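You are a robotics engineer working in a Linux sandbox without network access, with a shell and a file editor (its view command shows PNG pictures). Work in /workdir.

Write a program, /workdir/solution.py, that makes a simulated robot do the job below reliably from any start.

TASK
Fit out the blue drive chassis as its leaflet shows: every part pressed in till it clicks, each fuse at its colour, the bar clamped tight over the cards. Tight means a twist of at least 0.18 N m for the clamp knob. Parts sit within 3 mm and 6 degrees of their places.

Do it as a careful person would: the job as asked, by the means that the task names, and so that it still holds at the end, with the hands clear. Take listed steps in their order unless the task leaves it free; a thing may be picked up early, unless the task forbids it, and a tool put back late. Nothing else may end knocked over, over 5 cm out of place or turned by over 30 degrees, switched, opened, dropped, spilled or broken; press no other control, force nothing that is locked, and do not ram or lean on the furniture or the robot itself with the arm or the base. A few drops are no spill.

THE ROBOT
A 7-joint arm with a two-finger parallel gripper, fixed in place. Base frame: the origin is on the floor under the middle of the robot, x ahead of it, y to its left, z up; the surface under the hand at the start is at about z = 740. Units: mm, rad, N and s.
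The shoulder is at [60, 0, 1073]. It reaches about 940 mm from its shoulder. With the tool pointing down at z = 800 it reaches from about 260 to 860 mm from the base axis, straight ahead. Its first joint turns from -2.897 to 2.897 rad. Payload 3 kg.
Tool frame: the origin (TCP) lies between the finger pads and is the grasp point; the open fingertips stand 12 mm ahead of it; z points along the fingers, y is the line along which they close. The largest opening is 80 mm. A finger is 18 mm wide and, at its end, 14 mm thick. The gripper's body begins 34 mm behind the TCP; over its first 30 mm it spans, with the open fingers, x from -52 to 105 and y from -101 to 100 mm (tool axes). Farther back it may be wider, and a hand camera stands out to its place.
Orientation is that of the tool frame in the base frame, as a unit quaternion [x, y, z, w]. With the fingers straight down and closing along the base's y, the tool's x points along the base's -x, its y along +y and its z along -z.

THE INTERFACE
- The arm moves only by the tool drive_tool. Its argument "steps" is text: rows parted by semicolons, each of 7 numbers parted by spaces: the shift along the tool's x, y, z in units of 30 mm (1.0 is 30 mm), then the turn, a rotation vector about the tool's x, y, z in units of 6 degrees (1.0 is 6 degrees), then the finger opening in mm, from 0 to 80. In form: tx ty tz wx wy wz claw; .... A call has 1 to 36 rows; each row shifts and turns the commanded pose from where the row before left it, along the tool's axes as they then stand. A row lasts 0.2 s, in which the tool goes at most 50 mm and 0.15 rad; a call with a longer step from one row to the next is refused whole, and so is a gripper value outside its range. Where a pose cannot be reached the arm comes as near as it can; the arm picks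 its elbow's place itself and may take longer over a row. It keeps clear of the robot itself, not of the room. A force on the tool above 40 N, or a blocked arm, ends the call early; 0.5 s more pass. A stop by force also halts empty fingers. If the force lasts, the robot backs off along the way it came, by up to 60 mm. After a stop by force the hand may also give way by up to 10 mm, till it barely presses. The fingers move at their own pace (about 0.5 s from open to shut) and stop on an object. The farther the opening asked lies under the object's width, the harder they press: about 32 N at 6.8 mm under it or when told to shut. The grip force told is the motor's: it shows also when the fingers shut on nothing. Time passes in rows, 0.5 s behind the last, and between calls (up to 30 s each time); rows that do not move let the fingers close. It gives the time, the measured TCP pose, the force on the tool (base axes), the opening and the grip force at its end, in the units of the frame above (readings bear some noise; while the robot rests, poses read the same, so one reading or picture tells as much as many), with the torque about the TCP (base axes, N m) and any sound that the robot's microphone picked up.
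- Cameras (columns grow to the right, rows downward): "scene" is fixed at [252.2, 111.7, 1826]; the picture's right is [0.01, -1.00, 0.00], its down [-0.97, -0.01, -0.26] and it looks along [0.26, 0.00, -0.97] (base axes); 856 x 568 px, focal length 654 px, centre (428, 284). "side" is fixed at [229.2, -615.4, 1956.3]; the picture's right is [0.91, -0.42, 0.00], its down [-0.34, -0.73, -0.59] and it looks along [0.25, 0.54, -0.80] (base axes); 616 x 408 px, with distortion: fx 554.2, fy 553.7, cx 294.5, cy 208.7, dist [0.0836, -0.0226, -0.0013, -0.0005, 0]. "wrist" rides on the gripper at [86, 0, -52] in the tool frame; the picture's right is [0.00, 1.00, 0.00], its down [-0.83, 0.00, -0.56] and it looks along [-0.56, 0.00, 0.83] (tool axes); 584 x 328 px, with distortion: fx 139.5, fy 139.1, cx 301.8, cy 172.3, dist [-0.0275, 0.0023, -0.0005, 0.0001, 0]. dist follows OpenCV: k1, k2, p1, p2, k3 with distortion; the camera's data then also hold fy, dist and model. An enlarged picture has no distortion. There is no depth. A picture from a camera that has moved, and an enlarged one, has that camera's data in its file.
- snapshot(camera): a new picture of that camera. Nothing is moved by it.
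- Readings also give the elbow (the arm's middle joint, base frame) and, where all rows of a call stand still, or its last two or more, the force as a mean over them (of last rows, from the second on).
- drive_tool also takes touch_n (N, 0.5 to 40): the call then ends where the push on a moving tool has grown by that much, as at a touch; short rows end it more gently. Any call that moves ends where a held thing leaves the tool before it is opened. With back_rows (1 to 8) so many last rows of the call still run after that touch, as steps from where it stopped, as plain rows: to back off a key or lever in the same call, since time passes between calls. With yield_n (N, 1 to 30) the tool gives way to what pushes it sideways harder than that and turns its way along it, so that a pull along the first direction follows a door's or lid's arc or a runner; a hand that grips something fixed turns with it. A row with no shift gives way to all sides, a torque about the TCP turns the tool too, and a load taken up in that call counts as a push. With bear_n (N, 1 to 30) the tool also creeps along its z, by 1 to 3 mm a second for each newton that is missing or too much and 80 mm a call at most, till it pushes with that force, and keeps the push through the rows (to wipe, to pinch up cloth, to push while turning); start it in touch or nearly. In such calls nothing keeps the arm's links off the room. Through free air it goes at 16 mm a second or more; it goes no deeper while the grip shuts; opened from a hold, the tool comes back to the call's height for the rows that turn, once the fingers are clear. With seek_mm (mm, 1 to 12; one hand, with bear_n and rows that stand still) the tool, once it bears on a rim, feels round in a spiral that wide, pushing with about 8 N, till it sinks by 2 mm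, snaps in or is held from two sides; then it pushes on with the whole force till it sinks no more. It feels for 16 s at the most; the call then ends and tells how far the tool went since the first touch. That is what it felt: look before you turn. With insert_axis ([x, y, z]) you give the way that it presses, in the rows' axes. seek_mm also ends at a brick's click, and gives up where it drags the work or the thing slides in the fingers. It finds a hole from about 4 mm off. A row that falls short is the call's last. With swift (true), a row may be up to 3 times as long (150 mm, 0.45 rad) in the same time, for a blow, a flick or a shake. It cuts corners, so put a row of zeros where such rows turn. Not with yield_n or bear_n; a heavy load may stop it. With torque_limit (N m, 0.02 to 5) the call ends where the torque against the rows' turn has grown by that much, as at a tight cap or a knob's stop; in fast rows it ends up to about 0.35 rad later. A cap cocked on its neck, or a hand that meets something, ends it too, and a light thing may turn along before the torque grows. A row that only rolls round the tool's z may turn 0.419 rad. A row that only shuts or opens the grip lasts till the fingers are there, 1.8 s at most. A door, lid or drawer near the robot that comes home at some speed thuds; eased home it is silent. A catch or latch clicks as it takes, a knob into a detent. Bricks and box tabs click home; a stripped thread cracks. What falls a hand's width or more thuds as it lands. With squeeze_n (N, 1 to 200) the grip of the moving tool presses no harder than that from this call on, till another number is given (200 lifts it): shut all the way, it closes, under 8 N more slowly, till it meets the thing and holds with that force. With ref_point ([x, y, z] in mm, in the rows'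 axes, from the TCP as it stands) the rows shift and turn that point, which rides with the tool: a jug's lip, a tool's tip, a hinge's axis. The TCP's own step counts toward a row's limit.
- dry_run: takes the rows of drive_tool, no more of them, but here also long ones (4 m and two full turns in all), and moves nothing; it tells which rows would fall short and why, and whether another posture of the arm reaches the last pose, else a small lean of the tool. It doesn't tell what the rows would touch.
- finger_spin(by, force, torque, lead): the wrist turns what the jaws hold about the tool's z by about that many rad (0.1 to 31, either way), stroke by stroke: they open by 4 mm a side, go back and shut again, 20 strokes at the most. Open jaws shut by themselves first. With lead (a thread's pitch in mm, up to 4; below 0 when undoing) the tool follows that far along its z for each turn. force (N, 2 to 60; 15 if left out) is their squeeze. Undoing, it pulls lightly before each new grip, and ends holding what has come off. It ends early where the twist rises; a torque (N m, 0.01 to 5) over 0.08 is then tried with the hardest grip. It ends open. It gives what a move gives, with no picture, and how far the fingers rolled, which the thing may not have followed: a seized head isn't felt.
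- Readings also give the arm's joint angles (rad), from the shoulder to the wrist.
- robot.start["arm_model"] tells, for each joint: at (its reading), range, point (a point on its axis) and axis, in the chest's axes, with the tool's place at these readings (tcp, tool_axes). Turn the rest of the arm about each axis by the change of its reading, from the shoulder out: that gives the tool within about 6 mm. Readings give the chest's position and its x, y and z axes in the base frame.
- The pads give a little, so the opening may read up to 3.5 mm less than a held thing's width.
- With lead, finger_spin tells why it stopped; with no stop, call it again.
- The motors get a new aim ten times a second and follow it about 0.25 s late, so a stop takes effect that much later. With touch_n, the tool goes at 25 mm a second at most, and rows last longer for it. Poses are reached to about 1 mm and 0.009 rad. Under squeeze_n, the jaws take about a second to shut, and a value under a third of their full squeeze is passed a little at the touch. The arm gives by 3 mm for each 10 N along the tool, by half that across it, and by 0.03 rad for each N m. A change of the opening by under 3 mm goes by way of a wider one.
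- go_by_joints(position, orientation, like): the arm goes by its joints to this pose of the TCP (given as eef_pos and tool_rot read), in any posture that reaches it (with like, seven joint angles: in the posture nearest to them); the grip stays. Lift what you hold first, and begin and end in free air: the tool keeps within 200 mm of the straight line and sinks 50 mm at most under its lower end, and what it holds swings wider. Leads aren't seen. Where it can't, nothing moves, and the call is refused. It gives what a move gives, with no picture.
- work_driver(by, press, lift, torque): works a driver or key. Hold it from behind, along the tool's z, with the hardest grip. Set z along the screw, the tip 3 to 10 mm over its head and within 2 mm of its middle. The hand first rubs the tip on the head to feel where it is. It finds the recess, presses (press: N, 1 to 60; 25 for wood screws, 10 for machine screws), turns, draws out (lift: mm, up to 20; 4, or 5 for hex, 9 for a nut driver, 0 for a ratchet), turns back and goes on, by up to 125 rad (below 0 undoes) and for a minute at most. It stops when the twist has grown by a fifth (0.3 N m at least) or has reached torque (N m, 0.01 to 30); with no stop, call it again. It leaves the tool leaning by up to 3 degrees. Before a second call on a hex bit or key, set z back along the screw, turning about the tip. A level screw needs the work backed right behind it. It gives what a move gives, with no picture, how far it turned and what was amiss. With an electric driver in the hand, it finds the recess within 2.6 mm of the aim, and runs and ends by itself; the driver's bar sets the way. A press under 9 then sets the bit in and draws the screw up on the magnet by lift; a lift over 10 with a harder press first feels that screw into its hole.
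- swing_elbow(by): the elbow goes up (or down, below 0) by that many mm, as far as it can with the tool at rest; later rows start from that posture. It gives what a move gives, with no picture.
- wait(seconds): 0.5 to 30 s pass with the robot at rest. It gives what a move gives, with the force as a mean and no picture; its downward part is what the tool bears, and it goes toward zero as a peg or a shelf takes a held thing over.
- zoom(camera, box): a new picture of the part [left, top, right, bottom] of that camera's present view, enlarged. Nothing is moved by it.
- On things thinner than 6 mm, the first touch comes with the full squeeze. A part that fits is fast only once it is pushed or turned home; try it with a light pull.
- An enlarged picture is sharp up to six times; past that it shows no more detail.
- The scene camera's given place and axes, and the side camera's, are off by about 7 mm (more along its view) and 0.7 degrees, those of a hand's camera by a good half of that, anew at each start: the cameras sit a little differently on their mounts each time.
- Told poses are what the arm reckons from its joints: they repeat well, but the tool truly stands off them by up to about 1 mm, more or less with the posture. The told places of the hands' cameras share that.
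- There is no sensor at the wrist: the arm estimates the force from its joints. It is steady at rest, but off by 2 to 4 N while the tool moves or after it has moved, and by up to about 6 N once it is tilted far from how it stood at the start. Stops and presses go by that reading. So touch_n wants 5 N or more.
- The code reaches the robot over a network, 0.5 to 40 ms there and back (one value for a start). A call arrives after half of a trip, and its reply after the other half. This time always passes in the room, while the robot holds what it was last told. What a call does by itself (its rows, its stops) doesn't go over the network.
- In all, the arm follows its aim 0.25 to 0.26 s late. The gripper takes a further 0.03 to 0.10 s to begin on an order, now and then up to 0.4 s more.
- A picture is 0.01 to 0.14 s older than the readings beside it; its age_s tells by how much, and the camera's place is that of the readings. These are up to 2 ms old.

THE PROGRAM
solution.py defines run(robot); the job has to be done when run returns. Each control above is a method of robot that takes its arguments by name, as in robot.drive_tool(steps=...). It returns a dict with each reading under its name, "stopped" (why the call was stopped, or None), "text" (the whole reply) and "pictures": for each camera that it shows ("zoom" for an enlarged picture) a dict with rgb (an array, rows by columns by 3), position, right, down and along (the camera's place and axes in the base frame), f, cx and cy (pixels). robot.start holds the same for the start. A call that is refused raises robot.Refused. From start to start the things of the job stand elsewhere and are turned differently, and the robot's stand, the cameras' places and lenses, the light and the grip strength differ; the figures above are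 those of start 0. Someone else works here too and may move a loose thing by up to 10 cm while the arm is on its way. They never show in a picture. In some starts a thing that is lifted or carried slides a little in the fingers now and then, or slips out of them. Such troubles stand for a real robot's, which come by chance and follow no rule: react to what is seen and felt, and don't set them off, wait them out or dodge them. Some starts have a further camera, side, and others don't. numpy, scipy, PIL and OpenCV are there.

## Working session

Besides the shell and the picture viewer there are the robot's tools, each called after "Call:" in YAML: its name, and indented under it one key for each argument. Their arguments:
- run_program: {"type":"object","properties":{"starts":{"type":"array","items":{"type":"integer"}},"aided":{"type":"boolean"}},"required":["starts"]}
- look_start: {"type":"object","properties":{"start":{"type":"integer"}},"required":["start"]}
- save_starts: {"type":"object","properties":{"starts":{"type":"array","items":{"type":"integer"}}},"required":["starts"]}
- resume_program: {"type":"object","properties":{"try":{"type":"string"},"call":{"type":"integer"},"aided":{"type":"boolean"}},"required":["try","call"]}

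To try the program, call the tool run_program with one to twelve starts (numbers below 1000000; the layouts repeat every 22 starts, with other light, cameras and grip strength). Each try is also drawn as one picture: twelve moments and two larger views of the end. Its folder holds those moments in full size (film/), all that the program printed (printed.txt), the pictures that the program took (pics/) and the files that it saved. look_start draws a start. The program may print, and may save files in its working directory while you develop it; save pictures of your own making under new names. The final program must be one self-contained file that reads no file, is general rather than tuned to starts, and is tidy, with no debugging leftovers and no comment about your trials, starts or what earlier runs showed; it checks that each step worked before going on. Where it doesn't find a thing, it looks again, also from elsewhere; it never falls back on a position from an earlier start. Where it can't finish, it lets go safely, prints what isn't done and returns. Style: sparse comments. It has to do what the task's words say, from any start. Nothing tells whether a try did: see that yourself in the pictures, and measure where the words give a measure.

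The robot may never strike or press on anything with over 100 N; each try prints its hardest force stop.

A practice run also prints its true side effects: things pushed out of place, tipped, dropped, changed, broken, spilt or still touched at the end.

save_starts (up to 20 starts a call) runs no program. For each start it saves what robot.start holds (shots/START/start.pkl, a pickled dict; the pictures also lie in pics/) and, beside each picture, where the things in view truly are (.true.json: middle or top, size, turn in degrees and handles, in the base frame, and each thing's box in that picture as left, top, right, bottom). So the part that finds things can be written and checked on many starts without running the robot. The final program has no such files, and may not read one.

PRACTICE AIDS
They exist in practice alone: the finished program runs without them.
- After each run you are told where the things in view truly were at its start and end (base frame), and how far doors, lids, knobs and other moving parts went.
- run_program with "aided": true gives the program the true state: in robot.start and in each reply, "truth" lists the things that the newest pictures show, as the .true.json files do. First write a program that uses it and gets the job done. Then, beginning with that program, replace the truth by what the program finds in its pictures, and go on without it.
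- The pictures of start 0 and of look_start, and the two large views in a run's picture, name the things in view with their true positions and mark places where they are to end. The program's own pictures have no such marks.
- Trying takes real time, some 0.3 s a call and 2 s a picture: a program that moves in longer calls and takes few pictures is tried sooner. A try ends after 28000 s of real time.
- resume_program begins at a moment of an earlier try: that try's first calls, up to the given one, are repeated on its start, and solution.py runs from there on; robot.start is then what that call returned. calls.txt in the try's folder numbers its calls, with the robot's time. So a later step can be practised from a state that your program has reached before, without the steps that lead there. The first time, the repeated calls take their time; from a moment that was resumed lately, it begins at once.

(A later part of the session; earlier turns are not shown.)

```bash
cd /workdir; cat src/80_hand.py src/90_job.py
```

```text
# ---------------------------------------------------------------- handling parts

class Hand:
    """Takes a part, keeps an eye on how it sits in the fingers, and makes it fast."""

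    def __init__(self, cell):
        self.cell, self.arm, self.scene = cell, cell.arm, cell.scene
        self.origin, self.unseen = None, []

    def feel_down(self, way, force=12.):
        """Moves till something is met, and tells how much of the way is left."""
        arm = self.arm
        goal, before = arm.aim[:3, 3] + way, arm.force
        for _ in range(3):
            stopped = arm.nudge(goal - arm.aim[:3, 3], 5, touch_n=force)
            self.cell.check_load()
            if not stopped or norm(arm.force - before) > 5:
                break
        return unit(way) @ (goal - arm.tool[:3, 3])

    def sight(self, part):
        """The part as a picture from just above shows it; raises if it is no longer there."""
        picture = self.arm.photograph(part.middle, 2 if part.kind is BAR else 3.5)
        shape, others, upward = part.kind.shape, self.scene.around(part.middle, part), part.T[2, :3] ** 2
        spread = np.r_[1.5 - 1.2 * upward, .015 + .025 * upward]
        tries = [fit(shape, T, [picture], spread, (2, 1.2, .8, .6), others)[0]
                 for T in (part.T, slide_onto(shape, part.T, picture, 5, others))]
        marks = [support(shape, T, picture, others) for T in tries]
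        best = int(marks[1].sum() > 1.2 * marks[0].sum())
        note("sight", picture.number, part.kind.name, untwist(inv(part.T) @ tries[best]) * (1, 1, 1, 57, 57, 57), len(marks[best]), marks[best].mean())  #dbg
        if len(marks[best]) < 30:
            return part.T
        if marks[best].mean() > .4 and norm(apply(tries[best], part.kind.middle) - part.middle) < 3.5:
            return tries[best]
        if any(norm(part.middle - point) < 1.5 for point in self.unseen):
            return part.T
        self.unseen.append(part.middle)
        self.scene.doubt(part)
        raise Trouble(f"the {part.kind.name} is no longer where it was")

    def take(self, part, plan):
        arm, up = self.arm, approach(plan.pick)
        tips = apply(plan.pick, finger_skin(round(plan.opening)))[:, 2].min()
        rise = up * max(4, (part.levels.max() + 3 - tips) / up[2])
        self.cell.travel(shift(*rise + 14 * Z) @ plan.pick, plan.opening)
        pick = self.sight(part) @ inv(part.T) @ plan.pick
        self.scene.doubt(part)
        arm.move(shift(*rise) @ pick)
        arm.settle(shift(*rise) @ pick, within=.4 if plan.opening < plan.span + 8 else .8)
        arrived = self.feel_down(-rise) < 3
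        if arrived:
            arm.grip(0)
        if not (arrived and -2.4 < arm.width - plan.span < 1):
            arm.grip(max(plan.opening, arm.width + 3.3 * arrived))
            arm.nudge(rise + 10 * Z, 8)
            part.merit = 0
            raise Trouble(f"the fingers did not get hold of the {part.kind.name}")
        part.grasp = plan.grasp @ twist(untwist(inv(pick) @ arm.tool) * (1, 0, 1, 0, 1, 0))
        self.cell.load, self.origin = part, arm.tool
        lifted = shift(z=part.kind.sink + 12) @ arm.aim
        self.cell.follow(between(arm.aim, lifted, 8) + [lifted] * 2)

    def inspect(self, part):
        """Measures how the part sits in the fingers. Returns the picture, how clear it is, and the change."""
        kind, corners = part.kind, part.kind.shape.corners
        picture = self.arm.photograph(apply(self.arm.tool @ inv(part.grasp), corners.mean(0)), 2.6 if kind in SMALL_PARTS else 1.7)
        if kind is BAR:
            return picture, 1, 0
        merit, T = held_pose(kind, part.grasp, picture)
        change = norm(apply(T, corners) - apply(picture.tool @ inv(part.grasp), corners), axis=1).max()
        note("in hand", picture.number, kind.name, untwist(inv(picture.tool) @ T @ part.grasp) * (1, 1, 1, 57, 57, 57), "merit", merit, "moved", change)  #dbg
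        INHAND.append((picture.number, kind.name, T))  #dbg
        if merit < .25:
            return picture, merit, 0
        part.grasp = inv(T) @ picture.tool
        return picture, merit, change

    def release(self, T):
        """Notes that the held part is now loose, at about this pose."""
        part, self.cell.load = self.cell.load, None
        part.T, part.grasp = T, None
        self.scene.doubt(part)

    def let_go(self, by=3.4):
        """Opens the fingers and draws them off the part."""
        arm, part = self.arm, self.cell.load
        self.release(arm.tool @ inv(part.grasp))
        arm.grip(arm.width + by)
        tips = apply(arm.tool, finger_skin(round(arm.opening)))[:, 2].min()
        arm.nudge(approach(arm.tool) * max(6, part.levels.max() + 8 - tips), 6)

    def way_back(self, part):
        """The pose in which the held part goes back to where it was taken."""
        T = self.origin @ inv(part.grasp)
        return shift(z=max(0, part.levels.min() - apply(T, part.kind.shape.corners)[:, 2].min())) @ T

    def set_down(self, part, place):
        arm, above = self.arm, (part.kind.sink + 2) * Z
        arm.move(shift(*above) @ place @ part.grasp)
        arm.settle(shift(*above) @ place @ part.grasp, apply(inv(part.grasp), part.kind.middle), .5)
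        left = self.feel_down(-above - .8 * Z, 8)
        note("set down", left)  #dbg
        room = self.scene.ground().finger_room(shift(z=1) @ arm.tool[None], arm.width + 3)[0]
        self.let_go(3.4 + np.clip(room, 0, 8))

    def push_in(self, part, seat):
        """Lowers the part into its seat as far as the fingers can take it; tells whether it went in."""
        arm, kind = self.arm, part.kind
        goal, enough, force = {BLOCK: (7, 8.4, 12), BAR: (0, 11, 10), KNOB: (4, 9.5, 8)}.get(kind, (-4, 0, 18))
        over = shift(z=kind.sink + 2) @ seat @ part.grasp
        arm.snapped = False
        arm.move(over)
        arm.settle(over, apply(inv(part.grasp), kind.shape.corners[:, 2].min() * Z), degrees=.25 if kind is BAR else .5)
        height = goal + self.feel_down((goal - kind.sink - 2) * Z, force)
        note("pushed to", height, arm.snapped)  #dbg
        if not arm.snapped and height > enough:
            axis = [round(float(v), 4) for v in -arm.aim[2, :3]]
            arm.drive([arm.aim] * 2, bear_n=25 if force > 12 else 10, seek_mm=3, insert_axis=axis)
            arm.aim = arm.tool
            self.cell.check_load()
            height = (arm.tool @ inv(part.grasp) - seat)[2, 3]
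            note("sought to", height, arm.snapped)  #dbg
        return arm.snapped or height < max(enough, 4)

    def sees_at(self, part, seat, heights):
        """Whether a picture from here shows the part in its seat, within this range of heights."""
        kind, others = part.kind, self.scene.around(seat[:3, 3], part)
        picture = self.arm.photograph(apply(seat, kind.middle), 2 if kind is BAR else 3.5)
        tries = [fit(kind.shape, shift(z=height) @ seat, [picture], (.5, .5, 1.5, .015, .015, .015), (2, 1.2, .8, .6), others)[0]
                 for height in (0, 3.5, 7)]
        merit, T = max(((close_merit(kind, T, picture, others), T) for T in tries), key=lambda found: found[0])
        note("seen", picture.number, kind.name, untwist(inv(seat) @ T) * (1, 1, 1, 57, 57, 57), merit)  #dbg
        INHAND.append((picture.number, kind.name, T))  #dbg
        return merit > .45 and sits_in(kind, T, seat, heights)

    def press(self, seat):
        """Presses on a part's top with shut fingers till it clicks."""
        arm, over = self.arm, shift(*seat[:3, 3] + 25 * Z) @ DOWN
        arm.snapped = False
        for force in (15, 25, 35):
            self.cell.travel(over, 0)
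            arm.settle(over, within=.6)
            left = self.feel_down(-(13 + .3 * force) * Z, force)
            note("pressed", left - .3 * force, arm.snapped)  #dbg
            arm.nudge(20 * Z, 10)
            if arm.snapped:
                break

    def tighten(self, seat, hold, sweep):
        """Turns a knob down its stud in strokes; tells whether it ended tight.

        The jaws are the torque limiter. They ride over the knob's corners at 0.25 to 0.35 N m,
        which shows in their opening.
        """
        arm, slips = self.arm, 0

        def tool(angle, height=0.):
            return seat @ shift(z=height) @ turn(Z, -angle) @ hold

        def arc(first, last, sinking):
            return [tool(angle, -sinking * angle / sweep) for angle in np.linspace(first, last, abs(last - first) // 8 + 2)]

        self.cell.travel(tool(0, 24), KNOB_OPENING)
        arm.settle(tool(0, 24), within=.5)
        if self.feel_down(-24 * Z) > 3:
            raise Trouble("the fingers did not get round the knob")
        for _ in range(3000 // sweep):
            widths, arm.opening = [], 0
            for first, last in ((0, sweep - 30), (sweep - 30, sweep - 15), (sweep - 15, sweep)):
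                stopped = arm.drive(arc(first, last, 1), squeeze_n=26)
                widths.append(arm.width)
                if stopped:
                    break
            note("stroke", widths, arm.reading["ft_torque"], stopped)  #dbg
            slips = slips + 1 if np.ptp(widths) > .9 else 0
            arm.grip(KNOB_OPENING, squeeze_n=200)
            if slips == 2 or stopped or min(widths) < 22:
                break
            self.cell.follow(arc(sweep, 0, 0))
        arm.nudge(24 * Z, 8)
        return slips == 2


# ---------------------------------------------------------------- the job

class Job:
    TURNS = (-45, -30, -20, -10, 10, 20, 30)

    def __init__(self, robot):
        self.cell = Cell(robot)
        self.arm, self.scene = self.cell.arm, self.cell.scene
        self.finder, self.planner, self.hand = Finder(self.cell), Planner(self.cell), Hand(self.cell)
        self.to_do, self.shunned, self.wary = list(range(len(SEATS))), [], True

    def choose(self, kind, seat):
        """The plan for the next part to take, and that part; it may be one that is in the way."""
        loose = [part for part in self.scene.loose()
                 if not any(wanted is part.kind and other is not seat and sits_in(wanted, part.T, other) for wanted, other in SEATS)]
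        blocking = [part for part in loose
                    if min(solid.outside(apply(part.T, part.kind.skin)).min() for solid in kind.shape.placed(seat)) < 2]
        parts = blocking or sorted((part for part in loose if part.kind is kind), key=lambda part: lean(part.T))
        best = None
        for turns, part in product(((0,), self.TURNS), parts):
            if best is None or best[0].cost > (3 if turns == (0,) else 46):
                plan = self.planner.plan(part, seat if part.kind is kind else None, turns, self.shunned)
                best = (plan, part) if plan and (best is None or plan.cost < best[0].cost) else best
        for part, other in product(parts, loose):
            if best is None and other not in parts and norm(other.middle - part.middle) < 110:
                plan = self.planner.plan(other, None, (0,), self.shunned)
                best = plan and (plan, other)
        return best

    def fetch(self, part, plan):
        """Takes a part. The first time that it looks other than expected, it goes back to be examined anew."""
        note("plan", part.kind.name, part.middle, "cost", plan.cost, "home", plan.home, "tilt", steepness(plan.pick), "opening", plan.opening, plan.grasp[:3, 3])  #dbg
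        self.shunned.append(plan.pick)
        self.hand.take(part, plan)
        _, clarity, _ = self.hand.inspect(part)
        if clarity < .47 and self.wary:
            self.wary, part.merit = False, 0
            self.hand.set_down(part, self.hand.way_back(part))
            raise Trouble(f"the {part.kind.name} did not sit in the fingers as expected")
        self.shunned.pop()

    def deliver(self, part, seat):
        """Carries the held part to its seat, or to a rest, and lets go; tells whether it went into the seat."""
        pushes = 0
        for attempt in range(6):
            plan = self.planner.place(part, seat, Grasps(part.grasp[None], np.array([self.arm.width + .6]), np.zeros(1)))
            place = plan.place if plan else self.hand.way_back(part)
            note("deliver", plan and plan.cost, plan and plan.home, place[:3, 3], lean(place), steepness(place @ part.grasp))  #dbg
            self.cell.travel(shift(z=part.kind.sink + 12) @ place @ part.grasp)
            picture, _, change = self.hand.inspect(part)
            if change > 3 and attempt < 4:
                continue
            if not (plan and plan.home):
                self.hand.set_down(part, place)
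                return False
            if self.hand.push_in(part, self.chassis_in(picture, part) @ place):
                self.hand.let_go()
                return True
            self.arm.nudge((part.kind.sink + 5) * Z, 8)
            pushes += 1
            if pushes == 2:
                break
        part.merit = 0
        raise Trouble(f"the {part.kind.name} did not go in")

    def chassis_in(self, picture, held):
        """Where the picture has the chassis, which takes out the arm's error in this posture."""
        others = held.kind.shape.placed(picture.tool @ inv(held.grasp))
        others += [solid for part in self.scene.parts if part.fitted for solid in part.solids]
        T, _ = fit(CHASSIS, np.eye(4), [picture], (1, 1, .6, .002, .002, .003), (2, 1.2, .8, .6), others)
        note("chassis", untwist(T) * (1, 1, 1, 57, 57, 57), agreement(CHASSIS, [T], [picture], others))  #dbg
        return T if agreement(CHASSIS, [T], [picture], others) > .3 else np.eye(4)

    def fasten(self, part, seat):
        """Makes a part fast that sits in its seat; tells whether that worked."""
        if part.kind is BAR:
            return (part.T - seat)[2, 3] < 2.5
        if part.kind is KNOB:
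            tight = self.hand.tighten(seat, *self.planner.stroke(part, seat))
            return tight and self.hand.sees_at(part, seat, 1.5)
        self.hand.press(seat)
        return self.arm.snapped or self.hand.sees_at(part, seat, .8)

    def recover(self):
        """After a trouble, sets a held part down, or notes a lost one as such."""
        for _ in range(2):
            with suppress(Trouble):
                if self.cell.holds():
                    self.deliver(self.cell.load, None)
        with suppress(Trouble):
            if self.cell.holds():
                self.hand.feel_down(-self.arm.aim[2, 3] * Z, 8)
                self.hand.let_go()
        if self.cell.load is not None:
            T = self.arm.tool @ inv(self.cell.load.grasp)
            fall = apply(T, self.cell.load.kind.shape.corners)[:, 2].min() - self.scene.ground().under(T[:3, 3])
            self.hand.release(shift(z=-max(fall, 0)) @ T)

    def fill(self, kind, seat):
        """Gets a part of the kind into the seat and makes it fast; returns it, or None."""
        self.wary, stuck = True, False
        for _ in range(10):
            if self.arm.reading["time_s"] > 2700: raise RuntimeError("too long")  #dbg
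            try:
                self.finder.refresh(kind)
                part = next((part for part in self.scene.loose(kind) if sits_in(kind, part.T, seat)), None)
                if part is None or stuck and kind is not KNOB:
                    plan, part = self.choose(kind, seat) or (None, None)
                    if part is None:
                        return None
                    self.fetch(part, plan)
                    stuck = False
                    if not self.deliver(part, seat if part.kind is kind else None):
                        continue
                    if self.arm.snapped and kind not in (BAR, KNOB):
                        return part
                    if not self.hand.sees_at(part, seat, 2.5 if kind is BAR else 10):
                        continue
                    part.T = seat
                stuck = True
                self.scene.doubt(part)
                if self.fasten(part, seat):
                    return part
            except Trouble as trouble:
                print(f"At {self.arm.reading['time_s']:.0f} s {trouble}.")
                note("TROUBLE", trouble)  #dbg
                self.recover()
        return None

    def work(self):
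        self.cell.find_chassis()
        self.finder.take_stock()
        for stage, needs in ((CARDS + FUSES + [RELAY, BLOCK], []), ([BAR], CARDS), ([KNOB], [BAR])):
            if any(SEATS[i][0] in needs for i in self.to_do):
                return
            for i in 2 * [i for i in self.to_do if SEATS[i][0] in stage]:
                part = i in self.to_do and self.fill(*SEATS[i])
                if part:
                    part.T, part.fitted, part.doubted = SEATS[i][1], True, False
                    self.to_do.remove(i)
                    note("DONE", part.kind.name, time.process_time())  #dbg

    def withdraw(self):
        self.recover()
        with suppress(Trouble):
            self.cell.travel(shift(-170, 0, 260) @ DOWN)


def run(robot):
    job = Job(robot)
    try:
        job.work()
    except Trouble as trouble:
        print(f"Stopped: {trouble}.")
    except Exception: traceback.print_exc()  #dbg
    job.withdraw()
    left = ", ".join(SEATS[i][0].name for i in job.to_do)
    print(f"Not fitted: {left}." if left else "The chassis is fitted out.")
    pickle.dump(dict(frame=job.arm.frame, lens=job.arm.lens, mount=job.arm.mount, shots=SHOTS, inhand=INHAND, clutter=job.scene.clutter[::4, ::4], fix={k: v[1] for k, v in job.scene.fixtures.items()}, parts=[(p.kind.name, p.T, p.merit) for p in job.scene.parts]), open("state.pkl", "wb"))  #dbg
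    print("cpu", round(time.process_time()), "MB", resource.getrusage(0).ru_maxrss // 1000)  #dbg
    open("log.txt", "w").write("\n".join(LOG))  #dbg
```

```bash
cd /workdir; ls runs | tail; cat dev/lg.py; cat runs/018_start1/printed.txt; python3 dev/lg.py 018_start1 0 3000 n | grep -v "found\|examine\|spots\|chassis" | cut -c1-200 | head -150
```

```text
013_start21
014_start0
015_start10
015_start2
015_start6
015_start8
016_start9
017_start9
018_start1
018_start9
import sys,re,glob
run=sys.argv[1]; a=float(sys.argv[2]) if len(sys.argv)>2 else 0; b=float(sys.argv[3]) if len(sys.argv)>3 else 1e9; mode=sys.argv[4] if len(sys.argv)>4 else 'a'
t=0
for l in open(f'/workdir/runs/{run}/log.txt'):
    l=l.rstrip()
    if not l.startswith('#'):
        t=float(l.split()[0])
    if a<=t<=b and (mode!='n' or l.startswith('#')):
        if mode!='q': l=re.sub(r' q \[[^]]*\]','',l)
        l=re.sub(r'np.float64\(([^)]*)\)',r'\1',l); l=re.sub(r' +',' ',l).replace('[ ','[').replace(' ]',']')
        l=l.replace('; the commanded pose is now the measured one','').replace('terminal block','TB')
        if not l.startswith('#'): l=re.sub(r'(-?\d+\.\d)\d+',r'\1',l) if mode!='q' else l
        print((f'{t:.0f} ' if mode=='n' else '')+l[:230])
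solution.py:2016: RuntimeWarning: Mean of empty slice.
  note("sight", picture.number, part.kind.name, untwist(inv(part.T) @ tries[best]) * (1, 1, 1, 57, 57, 57), len(marks[best]), marks[best].mean())  #dbg
numpy/_core/_methods.py:144: RuntimeWarning: invalid value encountered in scalar divide
  ret = ret.dtype.type(ret / rcount)
The chassis is fitted out.
cpu 141 MB 1828
6 # view [0.57 -17.7 -2.03 0.22 -0.08 0.14] 0.81
11 # view [2.86 3.69 0.08 -0.12 -0.02 0.01] 0.83
15 # view [0.64 0.72 -0.02 -0.02 -0.03 -0.06] 0.84
18 # view [0.62 -0.1 -0.04 0.02 -0.14 0.08] 0.83
21 # view [-0.21 -0.17 -0.01 0.01 -0.05 0.1] 0.82
26 # view [-0.34 0.19 -0.11 0.01 -0.02 0.03] 0.85
28 # frame [659.29 -342.57 740.85 -0. 0.01 -45.12] lens [5.09 0.3 -3.07 -0.13 -0.38 0.08] aside -0.6
53 # leaflet [131.98 1.66 0.2 0.02 -0. -0.01] 0.76
53 # other leaflet [132.32 -717.3 0.01 -0.02 0.02 0.12] 0.86
53 # tray [-1.62 -259.07 -0.37 -0.04 -0.05 -3.49] 0.87
76 # confirm bar [-155.94 65.8 15.43] 0.91
167 # plan main card [-9.09 269.72 80.69] cost 4.82 home True tilt 5.38 opening 15.8 [-0.61 0. -2.18]
180 # sight 44 main card [-0.13 0.36 0.02 0.13 0.11 0.] 131 0.96
188 # in hand 45 main card [-0.07 0.09 -0.36 -0.21 0.57 -0.03] merit 0.82 moved 1.1
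188 # deliver 0.3 True [41.5 64. 99.] 0.0 5.5
191 # in hand 46 main card [0. 0.04 0. -0.19 0.22 -0.06] merit 0.81 moved 0.46
201 # pushed to 3.95 False
211 # sought to -0.32 True
213 # DONE main card 63.5
213 # plan axis card [2.14 241.11 80.62] cost 2.84 home True tilt 5.0 opening 17.46 [-0.7 0. -1.18]
224 # sight 47 axis card [-0. 0.25 -0. 0.32 0.05 0.09] 151 0.84
230 # in hand 48 axis card [-0.05 0.27 0.05 -0.2 0.26 0.24] merit 0.77 moved 0.79
230 # deliver 0.3 True [41.5 32. 99.] 0.0 5.43
233 # in hand 49 axis card [-0.07 -0.12 0.05 -0.64 -0. 0.1] merit 0.81 moved 0.84
242 # pushed to 4.21 False
250 # sought to -0.36 True
252 # DONE axis card 71.31
252 # plan axis card [13.16 213.26 80.65] cost 2.99 home True tilt 0.0 opening 24.38 [-0. 0. 2.85]
258 # sight 50 axis card [-0.11 0.53 0.01 0.4 -0.05 0.09] 153 0.88
264 # in hand 51 axis card [0.03 0.38 0.4 -0.18 -1.06 0.28] merit 0.71 moved 2.02
264 # deliver 0.02 True [41.5 0. 99.] 0.0 1.08
268 # in hand 52 axis card [-0.01 -0.16 -0.08 -0.54 -0.69 -0.01] merit 0.74 moved 1.29
276 # pushed to 3.67 False
286 # sought to -0.17 True
288 # DONE axis card 74.2
288 # plan axis card [-30.91 324.91 80.73] cost 4.2 home True tilt 5.0 opening 17.41 [-0.87 0. 0.81]
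295 # sight 53 axis card [0.24 0.2 0.03 0.49 0.65 0.11] 153 0.89
302 # in hand 54 axis card [0.02 0.28 0.36 -0.13 -0.29 0.17] merit 0.79 moved 0.9
302 # deliver 0.24 True [41.5 -32. 99.] 0.0 4.84
306 # in hand 55 axis card [-0.06 -0.04 0.07 -0.38 0.18 -0.] merit 0.78 moved 0.57
315 # pushed to 3.25 False
324 # sought to 0.13 True
326 # DONE axis card 78.02
326 # plan axis card [-20.01 297.01 80.7] cost 1.28 home True tilt 5.47 opening 23.8 [-0.61 0. -2.18]
332 # sight 56 axis card [0.1 -0.02 -0.04 0.35 -0.1 0.01] 151 0.94
338 # in hand 57 axis card [-0.03 0.1 -0.04 -0.72 0.69 -0.05] merit 0.85 moved 1.5
338 # deliver 0.3 True [41.5 -64. 99.] 0.0 5.49
342 # in hand 58 axis card [0.01 -0.04 -0.07 -0.19 0.17 -0.07] merit 0.81 moved 0.35
352 # pushed to 1.95 True
354 # DONE axis card 80.8
354 # plan yellow fuse [-34.61 -162.51 8.61] cost 21.83 home False tilt 5.11 opening 34.8 [0. 9.91 -8.34]
362 # sight 59 yellow fuse [0. 0. 0. -0. 0. 0.] 0 nan
369 # in hand 60 yellow fuse [0.36 0.17 1.94 0.08 -0.85 -0.06] merit 0.68 moved 2.18
369 # deliver 14.55 False [0.47 -273.36 39.13] 13.04 52.8
373 # in hand 61 yellow fuse [0.55 0.14 -0.24 0.06 -0.2 -0.04] merit 0.89 moved 0.6
375 # set down 1.03
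387 # confirm yellow fuse [0.9 -276.27 28.82] 0.98
387 # plan yellow fuse [1.13 -275.56 27.73] cost 4.14 home True tilt 0.0 opening 27.63 [-0. 0. -4.75]
392 # sight 65 yellow fuse [0.72 -0.24 0.09 0.03 0.23 0.15] 108 0.93
397 # in hand 66 yellow fuse [-0.02 0.17 -0.4 -0.14 -0.31 0.03] merit 0.7 moved 0.54
397 # deliver 0.0 True [-56.5 125. 45.4] 0.0 0.35
401 # in hand 67 yellow fuse [0.05 -0.02 0.18 -0.07 0.39 0.01] merit 0.7 moved 0.34
405 # pushed to 0.9 False
408 # sought to -1.03 True
410 # DONE yellow fuse 86.49
410 # plan green fuse [-76.45 -300.91 27.72] cost 0.06 home True tilt 4.84 opening 20.9 [-0.61 0. -3.78]
420 # sight 68 green fuse [-0. -2.57 0.04 -0.2 -0.07 0.39] 77 0.87
425 # in hand 69 green fuse [0. 0.1 -0.08 0. -0.43 0.03] merit 0.62 moved 0.28
425 # deliver -0.09 True [-56.5 98. 45.4] 0.0 4.33
432 # in hand 70 green fuse [0.03 0.08 0.19 0.02 -0.04 0.05] merit 0.72 moved 0.23
437 # pushed to 0.49 True
440 # DONE green fuse 89.69
440 # plan orange fuse [-223.99 -35.92 4.35] cost 35.95 home False tilt 0.36 opening 40.8 [-0. -9. -8.75]
445 # sight 71 orange fuse [0.08 -0.07 -0.05 -0.01 -0.11 -0.16] 108 0.9
450 # in hand 72 orange fuse [0.07 -0.01 0.34 -0.01 -0.01 -0.01] merit 0.76 moved 0.35
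450 # deliver 31.87 False [-250.69 114.62 4.45] 90.0 0.16
456 # in hand 73 orange fuse [-0.04 -0.01 -0.14 -0.03 0.31 0.02] merit 0.48 moved 0.2
459 # set down 0.61
472 # confirm orange fuse [-259.56 120.2 4.26] 0.87
472 # plan orange fuse [-259.91 119.08 4.45] cost 36.08 home False tilt 1.09 opening 40.8 [-0. -9. -10.75]
478 # sight 77 orange fuse [0.4 -0.12 0.13 0.25 0.17 0.15] 108 0.87
483 # in hand 78 orange fuse [0.06 0.04 -0.13 -0.01 -0.07 0.12] merit 0.65 moved 0.17
483 # deliver 31.87 False [-250.69 125.38 4.45] 90.0 0.33
487 # in hand 79 orange fuse [-0.02 0.04 0.03 -0.09 0.33 0.14] merit 0.78 moved 0.18
489 # set down 1.15
506 # confirm orange fuse [-260.37 120.42 4.8] 0.77
506 # plan orange fuse [-261.29 119.13 4.8] cost 22.13 home False tilt 38.87 opening 40.8 [-0. -11. -6.74]
509 # sight 83 orange fuse [-0.31 -0.03 -0.2 0.03 0.02 -0.05] 126 0.83
514 # in hand 84 orange fuse [0.32 0.16 -1.09 -0.08 0.32 0.06] merit 0.63 moved 1.28
514 # deliver 13.39 False [0.47 -273.36 39.13] 13.04 37.21
520 # in hand 85 orange fuse [-0. -0.04 -0.07 -0.02 0.51 0.] merit 0.75 moved 0.28
523 # set down 0.71
532 # confirm orange fuse [0.43 -275.21 27.97] 0.49
532 # plan orange fuse [1.14 -273.25 27.75] cost 4.07 home True tilt 5.0 opening 27.48 [0.61 0. -3.78]
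540 # sight 89 orange fuse [-0.17 -0.49 0.04 0.24 0.09 0.13] 109 0.92
545 # in hand 90 orange fuse [0.03 -0.1 -0.33 0.15 0.39 -0.04] merit 0.79 moved 0.51
545 # deliver -0.05 True [-56.5 71. 45.4] 0.0 5.53
549 # in hand 91 orange fuse [0.01 0.01 -0.03 0.04 -0.48 0.] merit 0.77 moved 0.26
555 # pushed to 0.21 True
558 # DONE orange fuse 100.87
558 # plan relay [-198.86 -197.67 22.05] cost 0.06 home True tilt 0.25 opening 39.8 [-0. 0. -1.]
568 # sight 92 relay [-0.08 -0.78 0.06 0.35 0.64 0.07] 132 0.98
573 # in hand 93 relay [0.2 0.03 0.13 -0.03 1.96 0.01] merit 0.84 moved 1.45
573 # deliver 0.04 True [-56.5 33. 49.] 0.0 1.9
578 # in hand 94 relay [0.25 -0. 0.21 0.01 -0.17 0.04] merit 0.77 moved 0.36
585 # pushed to 1.57 False
589 # sought to -0.54 True
592 # DONE relay 105.98
592 # plan relay [-145.77 -296.43 21.64] cost 0.16 home True tilt 1.07 opening 39.8 [-0. 0. -1.]
604 # sight 95 relay [-0.01 -0.9 0.17 0.35 0.01 0.1] 132 0.88
612 # in hand 96 relay [0.19 -0.02 -0.04 -0.03 0.32 -0.01] merit 0.82 moved 0.39
612 # deliver 0.0 True [-56.5 -12. 49.] 0.0 0.42
620 # in hand 97 relay [0.22 -0.01 0.16 -0.01 -0.06 -0.01] merit 0.87 moved 0.28
623 # pushed to 2.33 False
628 # sought to -0.37 True
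630 # DONE relay 111.85
630 # plan TB [-239.66 -259.02 18.17] cost 0.5 home True tilt 0.43 opening 25.0 [-0. 0. 0.6]
640 # sight 98 TB [-0.38 -1.35 0.08 0.23 0.15 -0.03] 132 0.94
644 # in hand 99 TB [0.06 -0.06 0.35 0.08 0.6 -0.07] merit 0.89 moved 0.62
644 # deliver -0.33 True [-56.5 -48. 42.] 0.0 0.96
649 # in hand 100 TB [0.08 0.01 -0.01 0.03 -0.3 0.] merit 0.88 moved 0.12
651 # pushed to 6.45 False
654 # seen 101 TB [-0.02 0.13 1.21 -0.18 -0.13 0.03] 0.91
660 # pressed -0.4 True
661 # DONE TB 116.84
661 # plan TB [-262.08 26.05 18.65] cost 0.13 home True tilt 4.58 opening 25.0 [0.17 0. -7.41]
671 # sight 102 TB [0.56 -1.17 0. 0.37 0.07 0.1] 134 0.92
676 # in hand 103 TB [0.03 0.08 0.28 -0.08 -0.66 0.11] merit 0.9 moved 0.51
676 # deliver 0.31 True [-56.5 -102. 42.] 0.0 4.14
683 # in hand 104 TB [0.13 -0.06 -0.14 -0.02 0.21 0.02] merit 0.96 moved 0.29
684 # pushed to 7.43 False
687 # seen 105 TB [-0.02 0.17 0.39 -0.05 0.21 -0.06] 0.74
689 # pressed -0.19 True
691 # DONE TB 120.19
691 # plan TB [-136.99 -384.37 18.83] cost 0.24 home True tilt 0.9 opening 25.0 [-0. 0. 5.6]
696 # sight 106 TB [-0.19 0.18 -0.05 0.45 0.05 -0.31] 132 0.94
701 # in hand 107 TB [-0.06 0.18 -0.09 -0.15 0.62 0.15] merit 0.87 moved 0.5
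701 # deliver -2.7 True [-56.5 -75. 42.] 0.0 0.51
704 # in hand 108 TB [0.03 -0.1 -0.02 -0.17 0.01 0.09] merit 0.89 moved 0.11
712 # pushed to 6.96 False
714 # seen 109 TB [-0.02 0.38 2.05 -0.23 0.23 -0.21] 0.89
716 # pressed -0.21 True
717 # DONE TB 123.71
717 # plan TB [-194.15 -119.42 18.62] cost 0.29 home True tilt 1.12 opening 25.0 [-0. 0. 5.6]
722 # sight 110 TB [-0.5 -0.15 -0.06 0.53 0.05 -0.52] 132 0.91
727 # in hand 111 TB [-0.05 0.08 -0.24 -0.22 0.67 0.1] merit 0.9 moved 0.58
727 # deliver -2.7 True [-56.5 -129. 42.] 0.0 0.57
730 # in hand 112 TB [0.05 -0.08 -0.06 -0.15 -0.01 0.02] merit 0.89 moved 0.12
731 # pushed to 7.67 False
734 # seen 113 TB [0.07 0.4 2.16 -0.24 0.17 -0.04] 0.89
```

```bash
cd /workdir; python3 dev/lg.py 018_start9 1105 1130 q | cut -c1-330 | head -50; python3 dev/lg.py 018_start9 100 122 q | cut -c1-330 | head -50
```

```text
1105.4 [39.18 110.72 126.4] tilt [4.51 -27.23] yaw 8.3 err [0.48 -1.19 -0.03] F [1.7, 1.0, -0.5] Tz 0.03 w 26.6 20.3 q [1.274, 1.028, -0.023, 1.147, -0.251, 0.518, 0.529]
1106.5 [39.18 111.14 126.5] tilt [-2.68 -27.53] yaw -6.9 err [0.46 -1.5 0.22] F [4.2, -4.9, 0.2] Tz 0.36 w 28.4 21.1 q [1.374, 1.066, -0.152, 1.066, -0.243, 0.635, 0.827]
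1107.6 [39.32 111.85 126.3] tilt [-9.94 -25.49] yaw -22.2 err [0.39 -1.5 0.18] F [-0.8, -4.4, 1.1] Tz 0.05 w 27.9 21.3 q [1.431, 1.148, -0.241, 0.902, -0.22, 0.824, 1.091]
# stroke [26.6, 28.4, 27.9] [0.14, -0.27, 0.05] None
1109.2 [39.25 111.78 126.3] tilt [-9.82 -25.59] yaw -22.1 err [0.32 -1.57 0.18] F [-2.6, -1.3, -1.0] Tz 0.08 w 36.7 0.0 q [1.431, 1.147, -0.241, 0.908, -0.22, 0.822, 1.093]
1110.5 [38.3 113.88 150.09] tilt [-9.82 -25.59] yaw -22.1 err [-0.63 0.54 -0.03] F [-3.1, -1.7, -3.2] Tz 0.06 w 36.7 0.0 q [1.435, 1.108, -0.239, 0.915, -0.22, 0.85, 1.082]
# seen 122 knob [-0.26 -0.82 -0.71 0.1 0.09 -0.09] 0.88
# DONE knob 139.71
# plan knob [-240.46 71.84 10.32] cost 0.02 home True tilt 0.61 opening 39.6 [0. -0. -3.]
1114.0 [38.56 113.77 164.69] tilt [-9.82 -25.59] yaw -22.1 err [-0.37 0.43 -0.92] F [-1.6, -2.0, -2.3] Tz 0.0 w 36.7 0.1 q [1.436, 1.086, -0.237, 0.918, -0.22, 0.869, 1.073]
1117.5 [-239.54 63.56 47.04] tilt [1.32 0.74] yaw -44.4 err [0.92 -8.24 1.43] F [-2.6, -1.0, -2.2] Tz 0.08 w 39.8 0.2 q [1.464, 0.569, -0.068, 2.084, 0.141, 0.49, 1.272]
# TROUBLE the arm fell short of a place
# plan knob [-240.46 71.84 10.32] cost 0.02 home True tilt 0.61 opening 39.6 [0. -0. -1.]
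1125.8 [-239.96 71.05 44.62] tilt [0.36 0.56] yaw 133.3 err [0.49 -0.73 -0.99] F [-1.3, -2.2, -1.8] Tz -0.01 w 39.8 0.1 q [0.874, 0.67, 0.51, 2.037, -0.56, 0.578, -1.342]
# sight 123 knob [0.24 0.94 0.13 -0.02 0.07 -0.05] 82 0.98
1126.6 [-240.58 72.64 31.81] tilt [0.44 0.48] yaw 133.3 err [0.06 -0.09 0.06] F [-0.2, -0.7, -0.5] Tz 0.0 w 39.8 0.0 q [0.89, 0.698, 0.49, 2.025, -0.578, 0.56, -1.326]
1127.9 [-240.77 72.96 15.31] tilt [0.44 0.48] yaw 133.3 err [-0.15 0.22 -0.15] F [1.5, -1.9, -1.2] Tz 0.0 w 39.8 0.2 q [0.909, 0.735, 0.468, 2.009, -0.6, 0.538, -1.312]
1129.0 [-240.77 72.96 15.31] tilt [0.44 0.48] yaw 133.3 err [-0.15 0.22 -0.15] F [1.2, -2.1, -1.1] Tz 0.0 w 26.6 20.9 q [0.909, 0.735, 0.468, 2.009, -0.6, 0.538, -1.312]
100.4 [62.29 -378.85 175.56] tilt [-0.13 -0.08] yaw -146.5 err [-0. 0. 0.1] F [-1.6, 0.6, -1.7] Tz 0.1 w 80.1 0.1 q [1.154, 1.504, -1.595, 0.852, 1.538, 1.632, 2.072] out of reach, approached as far as the arm can: row 1
101.2 [61.66 -377.64 175.66] tilt [-0.13 -0.08] yaw -147.0 err [-12.79 20.31 17.84] F [-1.9, -1.1, 0.1] Tz 0.05 w 80.1 0.1 q [1.161, 1.504, -1.595, 0.862, 1.538, 1.632, 2.077] out of reach, approached as far as the arm can: row 1 
102.0 [61.66 -377.5 175.66] tilt [-0.13 -0.08] yaw -147.0 err [0. 0.14 -0.] F [-1.5, -1.4, 0.0] Tz 0.02 w 80.1 0.1 q [1.161, 1.504, -1.595, 0.862, 1.538, 1.632, 2.077] out of reach, approached as far as the arm can: row 1
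102.7 [61.66 -377.5 175.66] tilt [-0.13 -0.08] yaw -147.0 err [19.17 -2.11 -7.6] F [-1.2, -1.5, -0.2] Tz 0.02 w 80.1 0.0 q [1.161, 1.504, -1.595, 0.862, 1.538, 1.632, 2.077] out of reach, approached as far as the arm can: row 1 (r
# examine [117. -349. 17.18] [('green fuse', 0.46, 0.1), ('TB', 0.73, 0.18)] [27, 12, 0]
# found TB [118.3 -348.69 18.44] up [0.01 -0.01 1.] yaw 43.33 merit 0.73
105.4 [60.81 -376.8 175.66] tilt [-0.03 -0.2] yaw -147.0 err [-0.85 0.71 -0.] F [0.1, -2.2, -0.3] Tz 0.02 w 80.1 0.1 q [1.168, 1.497, -1.583, 0.873, 1.524, 1.627, 2.073] out of reach, approached as far as the arm can: row 1
107.9 [-220.96 -138.49 191.43] tilt [-0.02 -0.4] yaw -97.2 err [39.76 -32.99 -4.14] F [0.1, -0.1, -1.5] Tz -0.04 w 80.1 0.0 q [2.442, 1.454, -1.682, 2.225, 1.414, 1.583, 1.121] out of reach, approached as far as the arm can: row 1
108.7 [-220.89 -138.56 191.63] tilt [0.2 -0.33] yaw -97.3 err [0.07 -0.07 0.2] F [0.9, 0.6, -0.7] Tz -0.05 w 80.1 0.0 q [2.44, 1.452, -1.682, 2.225, 1.414, 1.585, 1.121] out of reach, approached as far as the arm can: row 1
110.8 [-217.14 -94.35 195.53] tilt [-0.13 -0.08] yaw -60.0 err [0.22 -0.04 -0.04] F [-0.4, -0.8, 0.4] Tz 0.08 w 80.1 0.1 q [2.443, 1.662, -1.765, 2.159, 1.538, 1.782, 0.55]
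111.8 [-217.21 -94.28 195.63] tilt [-0.13 -0.08] yaw -60.0 err [0.08 0.04 0.08] F [-0.6, -0.8, 0.4] Tz 0.12 w 80.1 0.0 q [2.443, 1.66, -1.765, 2.159, 1.538, 1.782, 0.552] out of reach, approached as far as the arm can: row 1
# fallback route
112.9 [-217.7 -93.36 195.63] tilt [-0.13 -0.08] yaw -60.0 err [114.36 -61.19 36.41] F [1.0, 0.1, 0.6] Tz 0.06 w 80.1 0.1 q [2.447, 1.662, -1.765, 2.161, 1.538, 1.782, 0.553] out of reach, approached as far as the arm can: row 1 (r
113.7 [-217.63 -93.43 195.73] tilt [-0.13 -0.08] yaw -60.0 err [0.07 -0.07 0.1] F [1.1, 0.0, 0.5] Tz 0.08 w 80.1 0.0 q [2.445, 1.662, -1.765, 2.161, 1.538, 1.782, 0.553] out of reach, approached as far as the arm can: row 1
# fallback route
115.3 [-217.63 -93.43 195.73] tilt [-0.13 -0.08] yaw -60.0 err [99.13 -30.49 36.51] F [0.9, 0.1, 0.6] Tz 0.08 w 80.1 0.0 q [2.445, 1.662, -1.765, 2.161, 1.538, 1.782, 0.553] out of reach, approached as far as the arm can: row 1 (r
116.1 [-217.63 -93.43 195.73] tilt [-0.13 -0.08] yaw -60.0 err [0. 0. 0.] F [1.2, 0.0, 0.4] Tz 0.11 w 80.1 0.1 q [2.445, 1.662, -1.765, 2.161, 1.538, 1.782, 0.553] out of reach, approached as far as the arm can: row 1
116.8 [-217.63 -93.43 195.73] tilt [-0.13 -0.08] yaw -60.0 err [68.95 -106.74 36.51] F [1.3, 0.1, 0.3] Tz 0.1 w 80.1 0.0 q [2.445, 1.662, -1.765, 2.161, 1.538, 1.782, 0.553] out of reach, approached as far as the arm can: row 1 (r
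117.7 [-217.63 -93.43 195.73] tilt [-0.13 -0.08] yaw -60.0 err [0. 0. 0.] F [1.4, 0.3, 0.4] Tz 0.11 w 80.1 0.1 q [2.445, 1.662, -1.765, 2.161, 1.538, 1.782, 0.553] out of reach, approached as far as the arm can: row 1
# fallback route
119.5 [-217.63 -93.43 195.73] tilt [-0.13 -0.08] yaw -60.0 err [82.48 -92.63 36.51] F [1.3, 0.5, 0.7] Tz 0.11 w 80.1 0.1 q [2.445, 1.662, -1.765, 2.161, 1.538, 1.782, 0.553] out of reach, approached as far as the arm can: row 1 (r
# examine [-267. -19. 18.58] [('green fuse', 0.57, 0.28), ('TB', 0.93, 0.47)] [28, 20, 19]
# found TB [-268.88 -20.15 19.34] up [-0. -0.01 1.] yaw 25.85 merit 0.93
```

```bash
cd /workdir; python3 dev/lg.py 018_start9 40 101 q | cut -c1-260 | sed 's/F \[[^]]*\] Tz [-0-9.]* //' | head -70; python3 dev/lg.py 018_start9 119 150 q | cut -c1-260 | sed 's/F \[[^]]*\] Tz [-0-9.]* //' | head -40; grep -h "out of reach" runs/018_start9/log.txt | sed 's/.*out of reach/out of reach/' | sort | uniq -c
```

```text
41.6 [38.63 -170.72 337.15] tilt [0.12 -0.06] yaw 0.0 err [0.13 0.08 0.24] w 80.1 0.1 q [1.005, 0.805, -0.183, 0.857, 0.134, 1.489, 0.08]
43.9 [-58.38 94.49 318.31] tilt [0.12 -0.06] yaw 0.0 err [-0.55 -0.38 -0.11] w 80.1 0.1 q [1.34, 0.723, -0.089, 1.035, 0.061, 1.384, 0.478]
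45.9 [-146.83 253.64 274.62] tilt [0.12 -0.06] yaw 0.0 err [-0.84 -0.2 -0.65] w 80.1 0.0 q [1.564, 0.848, -0.07, 0.93, 0.056, 1.363, 0.721]
47.4 [-98.12 248.72 230.1] tilt [-0.09 -7.17] yaw 0.0 err [-0.57 -0.48 0.27] w 80.1 0.1 q [1.55, 0.967, -0.103, 0.86, 0.003, 1.223, 0.709]
# leaflet [132.32 -37.35 0.15 -0.05 -0. 0.02] 0.61
# other leaflet [132.22 -717.37 0.05 0.02 0. -0.11] 0.88
# tray [-26.79 -264.12 0.24 0.14 -0.02 0.01] 0.72
58.0 [-43.45 163.75 212.77] tilt [6.16 3.59] yaw 119.9 err [-0.43 -0.62 -0.48] w 80.1 0.0 q [1.22, 1.108, 0.283, 0.651, -0.127, 1.396, -1.508]
# found axis card [-100.73 198.28 80.55] up [-0. 0.04 1.] yaw -2.93 merit 0.77
# found axis card [-98.98 228.09 80.51] up [-0. 0.05 1.] yaw -2.92 merit 0.62
# found main card [-97.47 258.66 80.53] up [-0. 0.04 1.] yaw -3.46 merit 0.6
# found axis card [-95.95 287.97 80.71] up [-0. 0.05 1.] yaw -3.09 merit 0.59
# found axis card [-94.55 317.74 80.6] up [-0. 0.05 1.] yaw -2.61 merit 0.67
69.3 [-79.29 25.04 189.84] tilt [0.05 0.06] yaw 119.9 err [0.17 -0.04 -0.4] w 80.1 0.1 q [1.052, 0.623, 0.202, 1.548, -0.136, 0.984, -1.588]
71.3 [-235.36 -16.86 189.93] tilt [-0.24 -0.12] yaw 90.0 err [0.03 0.26 -0.31] w 80.1 0.2 q [1.079, 0.183, 0.19, 2.232, -0.052, 0.731, -1.051]
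# confirm bar [-163.25 22.71 15.94] 0.8
# found bar [-163.17 22.26 16.04] up [-0. 0. 1.] yaw 89.53 merit 0.8
# spots yellow [[-99, -265, 29], [-27, 125, 15], [-81, -265, 30], [-117, -265, 30]]
75.4 [-91.87 -178.5 206.49] tilt [-0.24 -0.12] yaw 90.0 err [-0.75 0. 0.64] w 80.1 0.0 q [0.88, 0.384, 0.052, 1.878, -0.026, 0.881, -1.41]
77.2 [-160.14 -285.91 169.35] tilt [-0.13 -0.08] yaw 90.0 err [0.19 0.21 -0.15] w 80.1 0.1 q [0.733, 0.253, 0.021, 2.192, -0.009, 0.698, -1.595]
80.7 [-120.39 -204.31 169.62] tilt [-0.09 0.03] yaw -0.1 err [-0.27 -0.65 0.12] w 80.1 0.0 q [1.04, 0.363, -0.154, 2.025, 0.082, 0.761, 0.054]
# examine [-99. -265. 28.86] [('yellow fuse', 0.91, 0.34)] [21, 22, 23]
# found yellow fuse [-98.36 -265.07 28.65] up [0. 0. 1.] yaw -0.21 merit 0.91
# spots green [[-213, -337, 19], [117, -349, 17], [-267, -19, 19], [-117, -25, 19], [-93, -169, 20], [141, -169, 31], [141, 47, 33], [135, -349, 9], [-222, -352, 11], [126, -160, 37]]
85.8 [-119.31 -337.9 196.73] tilt [-0.09 0.03] yaw -0.1 err [0.1 -0.1 0.93] w 80.1 0.0 q [0.913, 0.33, -0.255, 2.005, 0.115, 0.822, -0.192]
87.6 [-250.86 -337.89 159.35] tilt [-0.09 0.03] yaw -0.1 err [-0.09 -0.09 -0.09] w 80.1 0.1 q [0.911, 0.07, -0.271, 2.492, 0.037, 0.583, -0.175]
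90.5 [-170.24 -287.7 159.44] tilt [-0.2 0.01] yaw -60.2 err [0.2 0.34 0.] w 80.1 0.0 q [1.031, 0.258, -0.281, 2.229, 0.113, 0.667, 0.935]
# examine [-213. -337. 18.8] [('green fuse', 0.75, 0.18), ('TB', -0.02, 0.07)] [24, 26, 25]
# found green fuse [-213.57 -341.73 4.64] up [-0.01 -1. -0.02] yaw 84.91 merit 0.75
94.9 [66.1 -386.32 183.49] tilt [0.12 -0.09] yaw -90.0 err [-0.37 -0.56 0.22] w 80.1 0.0 q [0.787, 1.044, -0.316, 0.85, 0.288, 1.281, 1.325]
97.8 [62.57 -379.41 175.46] tilt [-0.02 -0.09] yaw -146.5 err [6.91 -9.29 17.65] w 80.1 0.1 q [1.145, 1.539, -1.665, 0.841, 1.611, 1.663, 2.075] out of reach, approached as far as the arm can: row 9 (
98.8 [62.86 -380.26 175.97] tilt [-0.13 -0.08] yaw -146.5 err [0.28 -0.85 0.5] w 80.1 0.1 q [1.147, 1.504, -1.595, 0.843, 1.538, 1.634, 2.072] out of reach, approached as far as the arm can: row 1
99.5 [62.29 -378.85 175.46] tilt [-0.13 -0.08] yaw -146.5 err [-12.15 -34.82 -7.8] w 80.1 0.0 q [1.154, 1.504, -1.595, 0.852, 1.538, 1.632, 2.072] out of reach, approached as far as the arm can: row 1 (
100.4 [62.29 -378.85 175.56] tilt [-0.13 -0.08] yaw -146.5 err [-0. 0. 0.1] w 80.1 0.1 q [1.154, 1.504, -1.595, 0.852, 1.538, 1.632, 2.072] out of reach, approached as far as the arm can: row 1
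119.5 [-217.63 -93.43 195.73] tilt [-0.13 -0.08] yaw -60.0 err [82.48 -92.63 36.51] w 80.1 0.1 q [2.445, 1.662, -1.765, 2.161, 1.538, 1.782, 0.553] out of reach, approached as far as the arm can: row 1 (r
# examine [-267. -19. 18.58] [('green fuse', 0.57, 0.28), ('TB', 0.93, 0.47)] [28, 20, 19]
# found TB [-268.88 -20.15 19.34] up [-0. -0.01 1.] yaw 25.85 merit 0.93
122.5 [-217.7 -93.36 195.73] tilt [-0.13 -0.08] yaw -60.0 err [-0.07 0.07 -0.] w 80.1 0.0 q [2.445, 1.662, -1.765, 2.161, 1.538, 1.782, 0.553] out of reach, approached as far as the arm can: row 1
124.2 [-67.58 -101.24 195.35] tilt [0.28 -0.05] yaw -60.1 err [-0.22 -0.93 -0.99] w 80.1 0.1 q [2.018, 1.426, -1.604, 1.613, 1.431, 1.602, 0.663]
# examine [-117. -25. 19.35] [('green fuse', 0.47, 0.3), ('TB', 1.04, 0.6)] [29, 5, 1]
# found TB [-117.93 -24.82 18.66] up [-0.01 -0.01 1.] yaw 82.73 merit 1.04
127.9 [-67.73 -101.24 195.85] tilt [0.21 0.04] yaw -60.0 err [-0.29 -0.6 -0.14] w 80.1 0.1 q [1.819, 0.777, -0.974, 1.669, 0.719, 1.093, 0.888]
129.2 [-51.04 -174.52 184.64] tilt [0.28 -0.05] yaw -60.0 err [-0.59 -0.55 -1.19] w 80.1 0.0 q [1.688, 0.791, -0.948, 1.663, 0.724, 1.077, 0.775]
130.7 [-50.89 -174.38 184.64] tilt [0.23 0.2] yaw -60.1 err [-0.24 -0.22 -0.78] w 80.1 0.1 q [1.347, 0.592, -0.494, 1.689, 0.339, 0.949, 0.986] out of reach, approached as far as the arm can: row 1
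135.0 [-0.75 -144.48 184.04] tilt [0.27 1.25] yaw 59.8 err [-0.23 -0.32 -0.9] w 80.1 0.1 q [0.997, 0.719, -0.056, 1.384, 0.056, 1.061, -0.902]
# examine [-93. -169. 19.75] [('green fuse', 0.36, 0.27), ('TB', 1.19, 0.48)] [31, 30, 23]
# found TB [-93.62 -167.54 19.06] up [-0. -0.01 1.] yaw 88.33 merit 1.19
# spots orange [[-99, -220, 28], [-27, 71, 15], [0, -463, 20], [-81, -220, 28], [3, -481, 14], [-114, -211, 30]]
# examine [-99. -220. 28.21] [('orange fuse', 0.85, 0.3)] [23, 30, 22]
# found orange fuse [-98.6 -219.22 28.48] up [-0. -0.01 1.] yaw -0.05 merit 0.85
# spots dark [[177, -319, 18], [-216, 227, 12], [162, -310, 26], [-237, 65, 10], [135, -130, 30], [15, -178, 20], [144, 74, 35], [33, -178, 18], [192, -328, 11]]
146.9 [79.15 -347.64 157.81] tilt [3.35 -6.2] yaw 117.4 err [-1.75 -0.96 -1.24] w 80.1 0.1 q [0.611, 0.983, 0.108, 1.021, -0.019, 1.042, -2.161]
     18 out of reach, approached as far as the arm can: row 1
      2 out of reach, approached as far as the arm can: row 1 (row 1: joint 7 at its end (1 is at the shoulder); short by 2.0 mm and 0.122 rad)
      1 out of reach, approached as far as the arm can: row 1 (row 1: joint 7 at its end (1 is at the shoulder); short by 3.0 mm and 0.122 rad)
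      1 out of reach, approached as far as the arm can: row 1 (row 1: the arm would meet the robot's body; short by 22.0 mm and 0.105 rad)
      1 out of reach, approached as far as the arm can: row 1 (row 1: the arm would meet the robot's body; short by 26.0 mm and 0.105 rad)
      1 out of reach, approached as far as the arm can: row 1 (row 1: the arm would meet the robot's body; short by 32.0 mm and 0.0 rad)
      1 out of reach, approached as far as the arm can: row 1 (row 1: the arm would meet the robot's body; short by 33.0 mm and 0.0 rad)
      1 out of reach, approached as far as the arm can: row 10 (row 10: the arm would meet the robot's body; short by 14.0 mm and 0.035 rad)
      1 out of reach, approached as far as the arm can: row 9 (row 9: joint 7 at its end (1 is at the shoulder); short by 1.0 mm and 0.122 rad)
```

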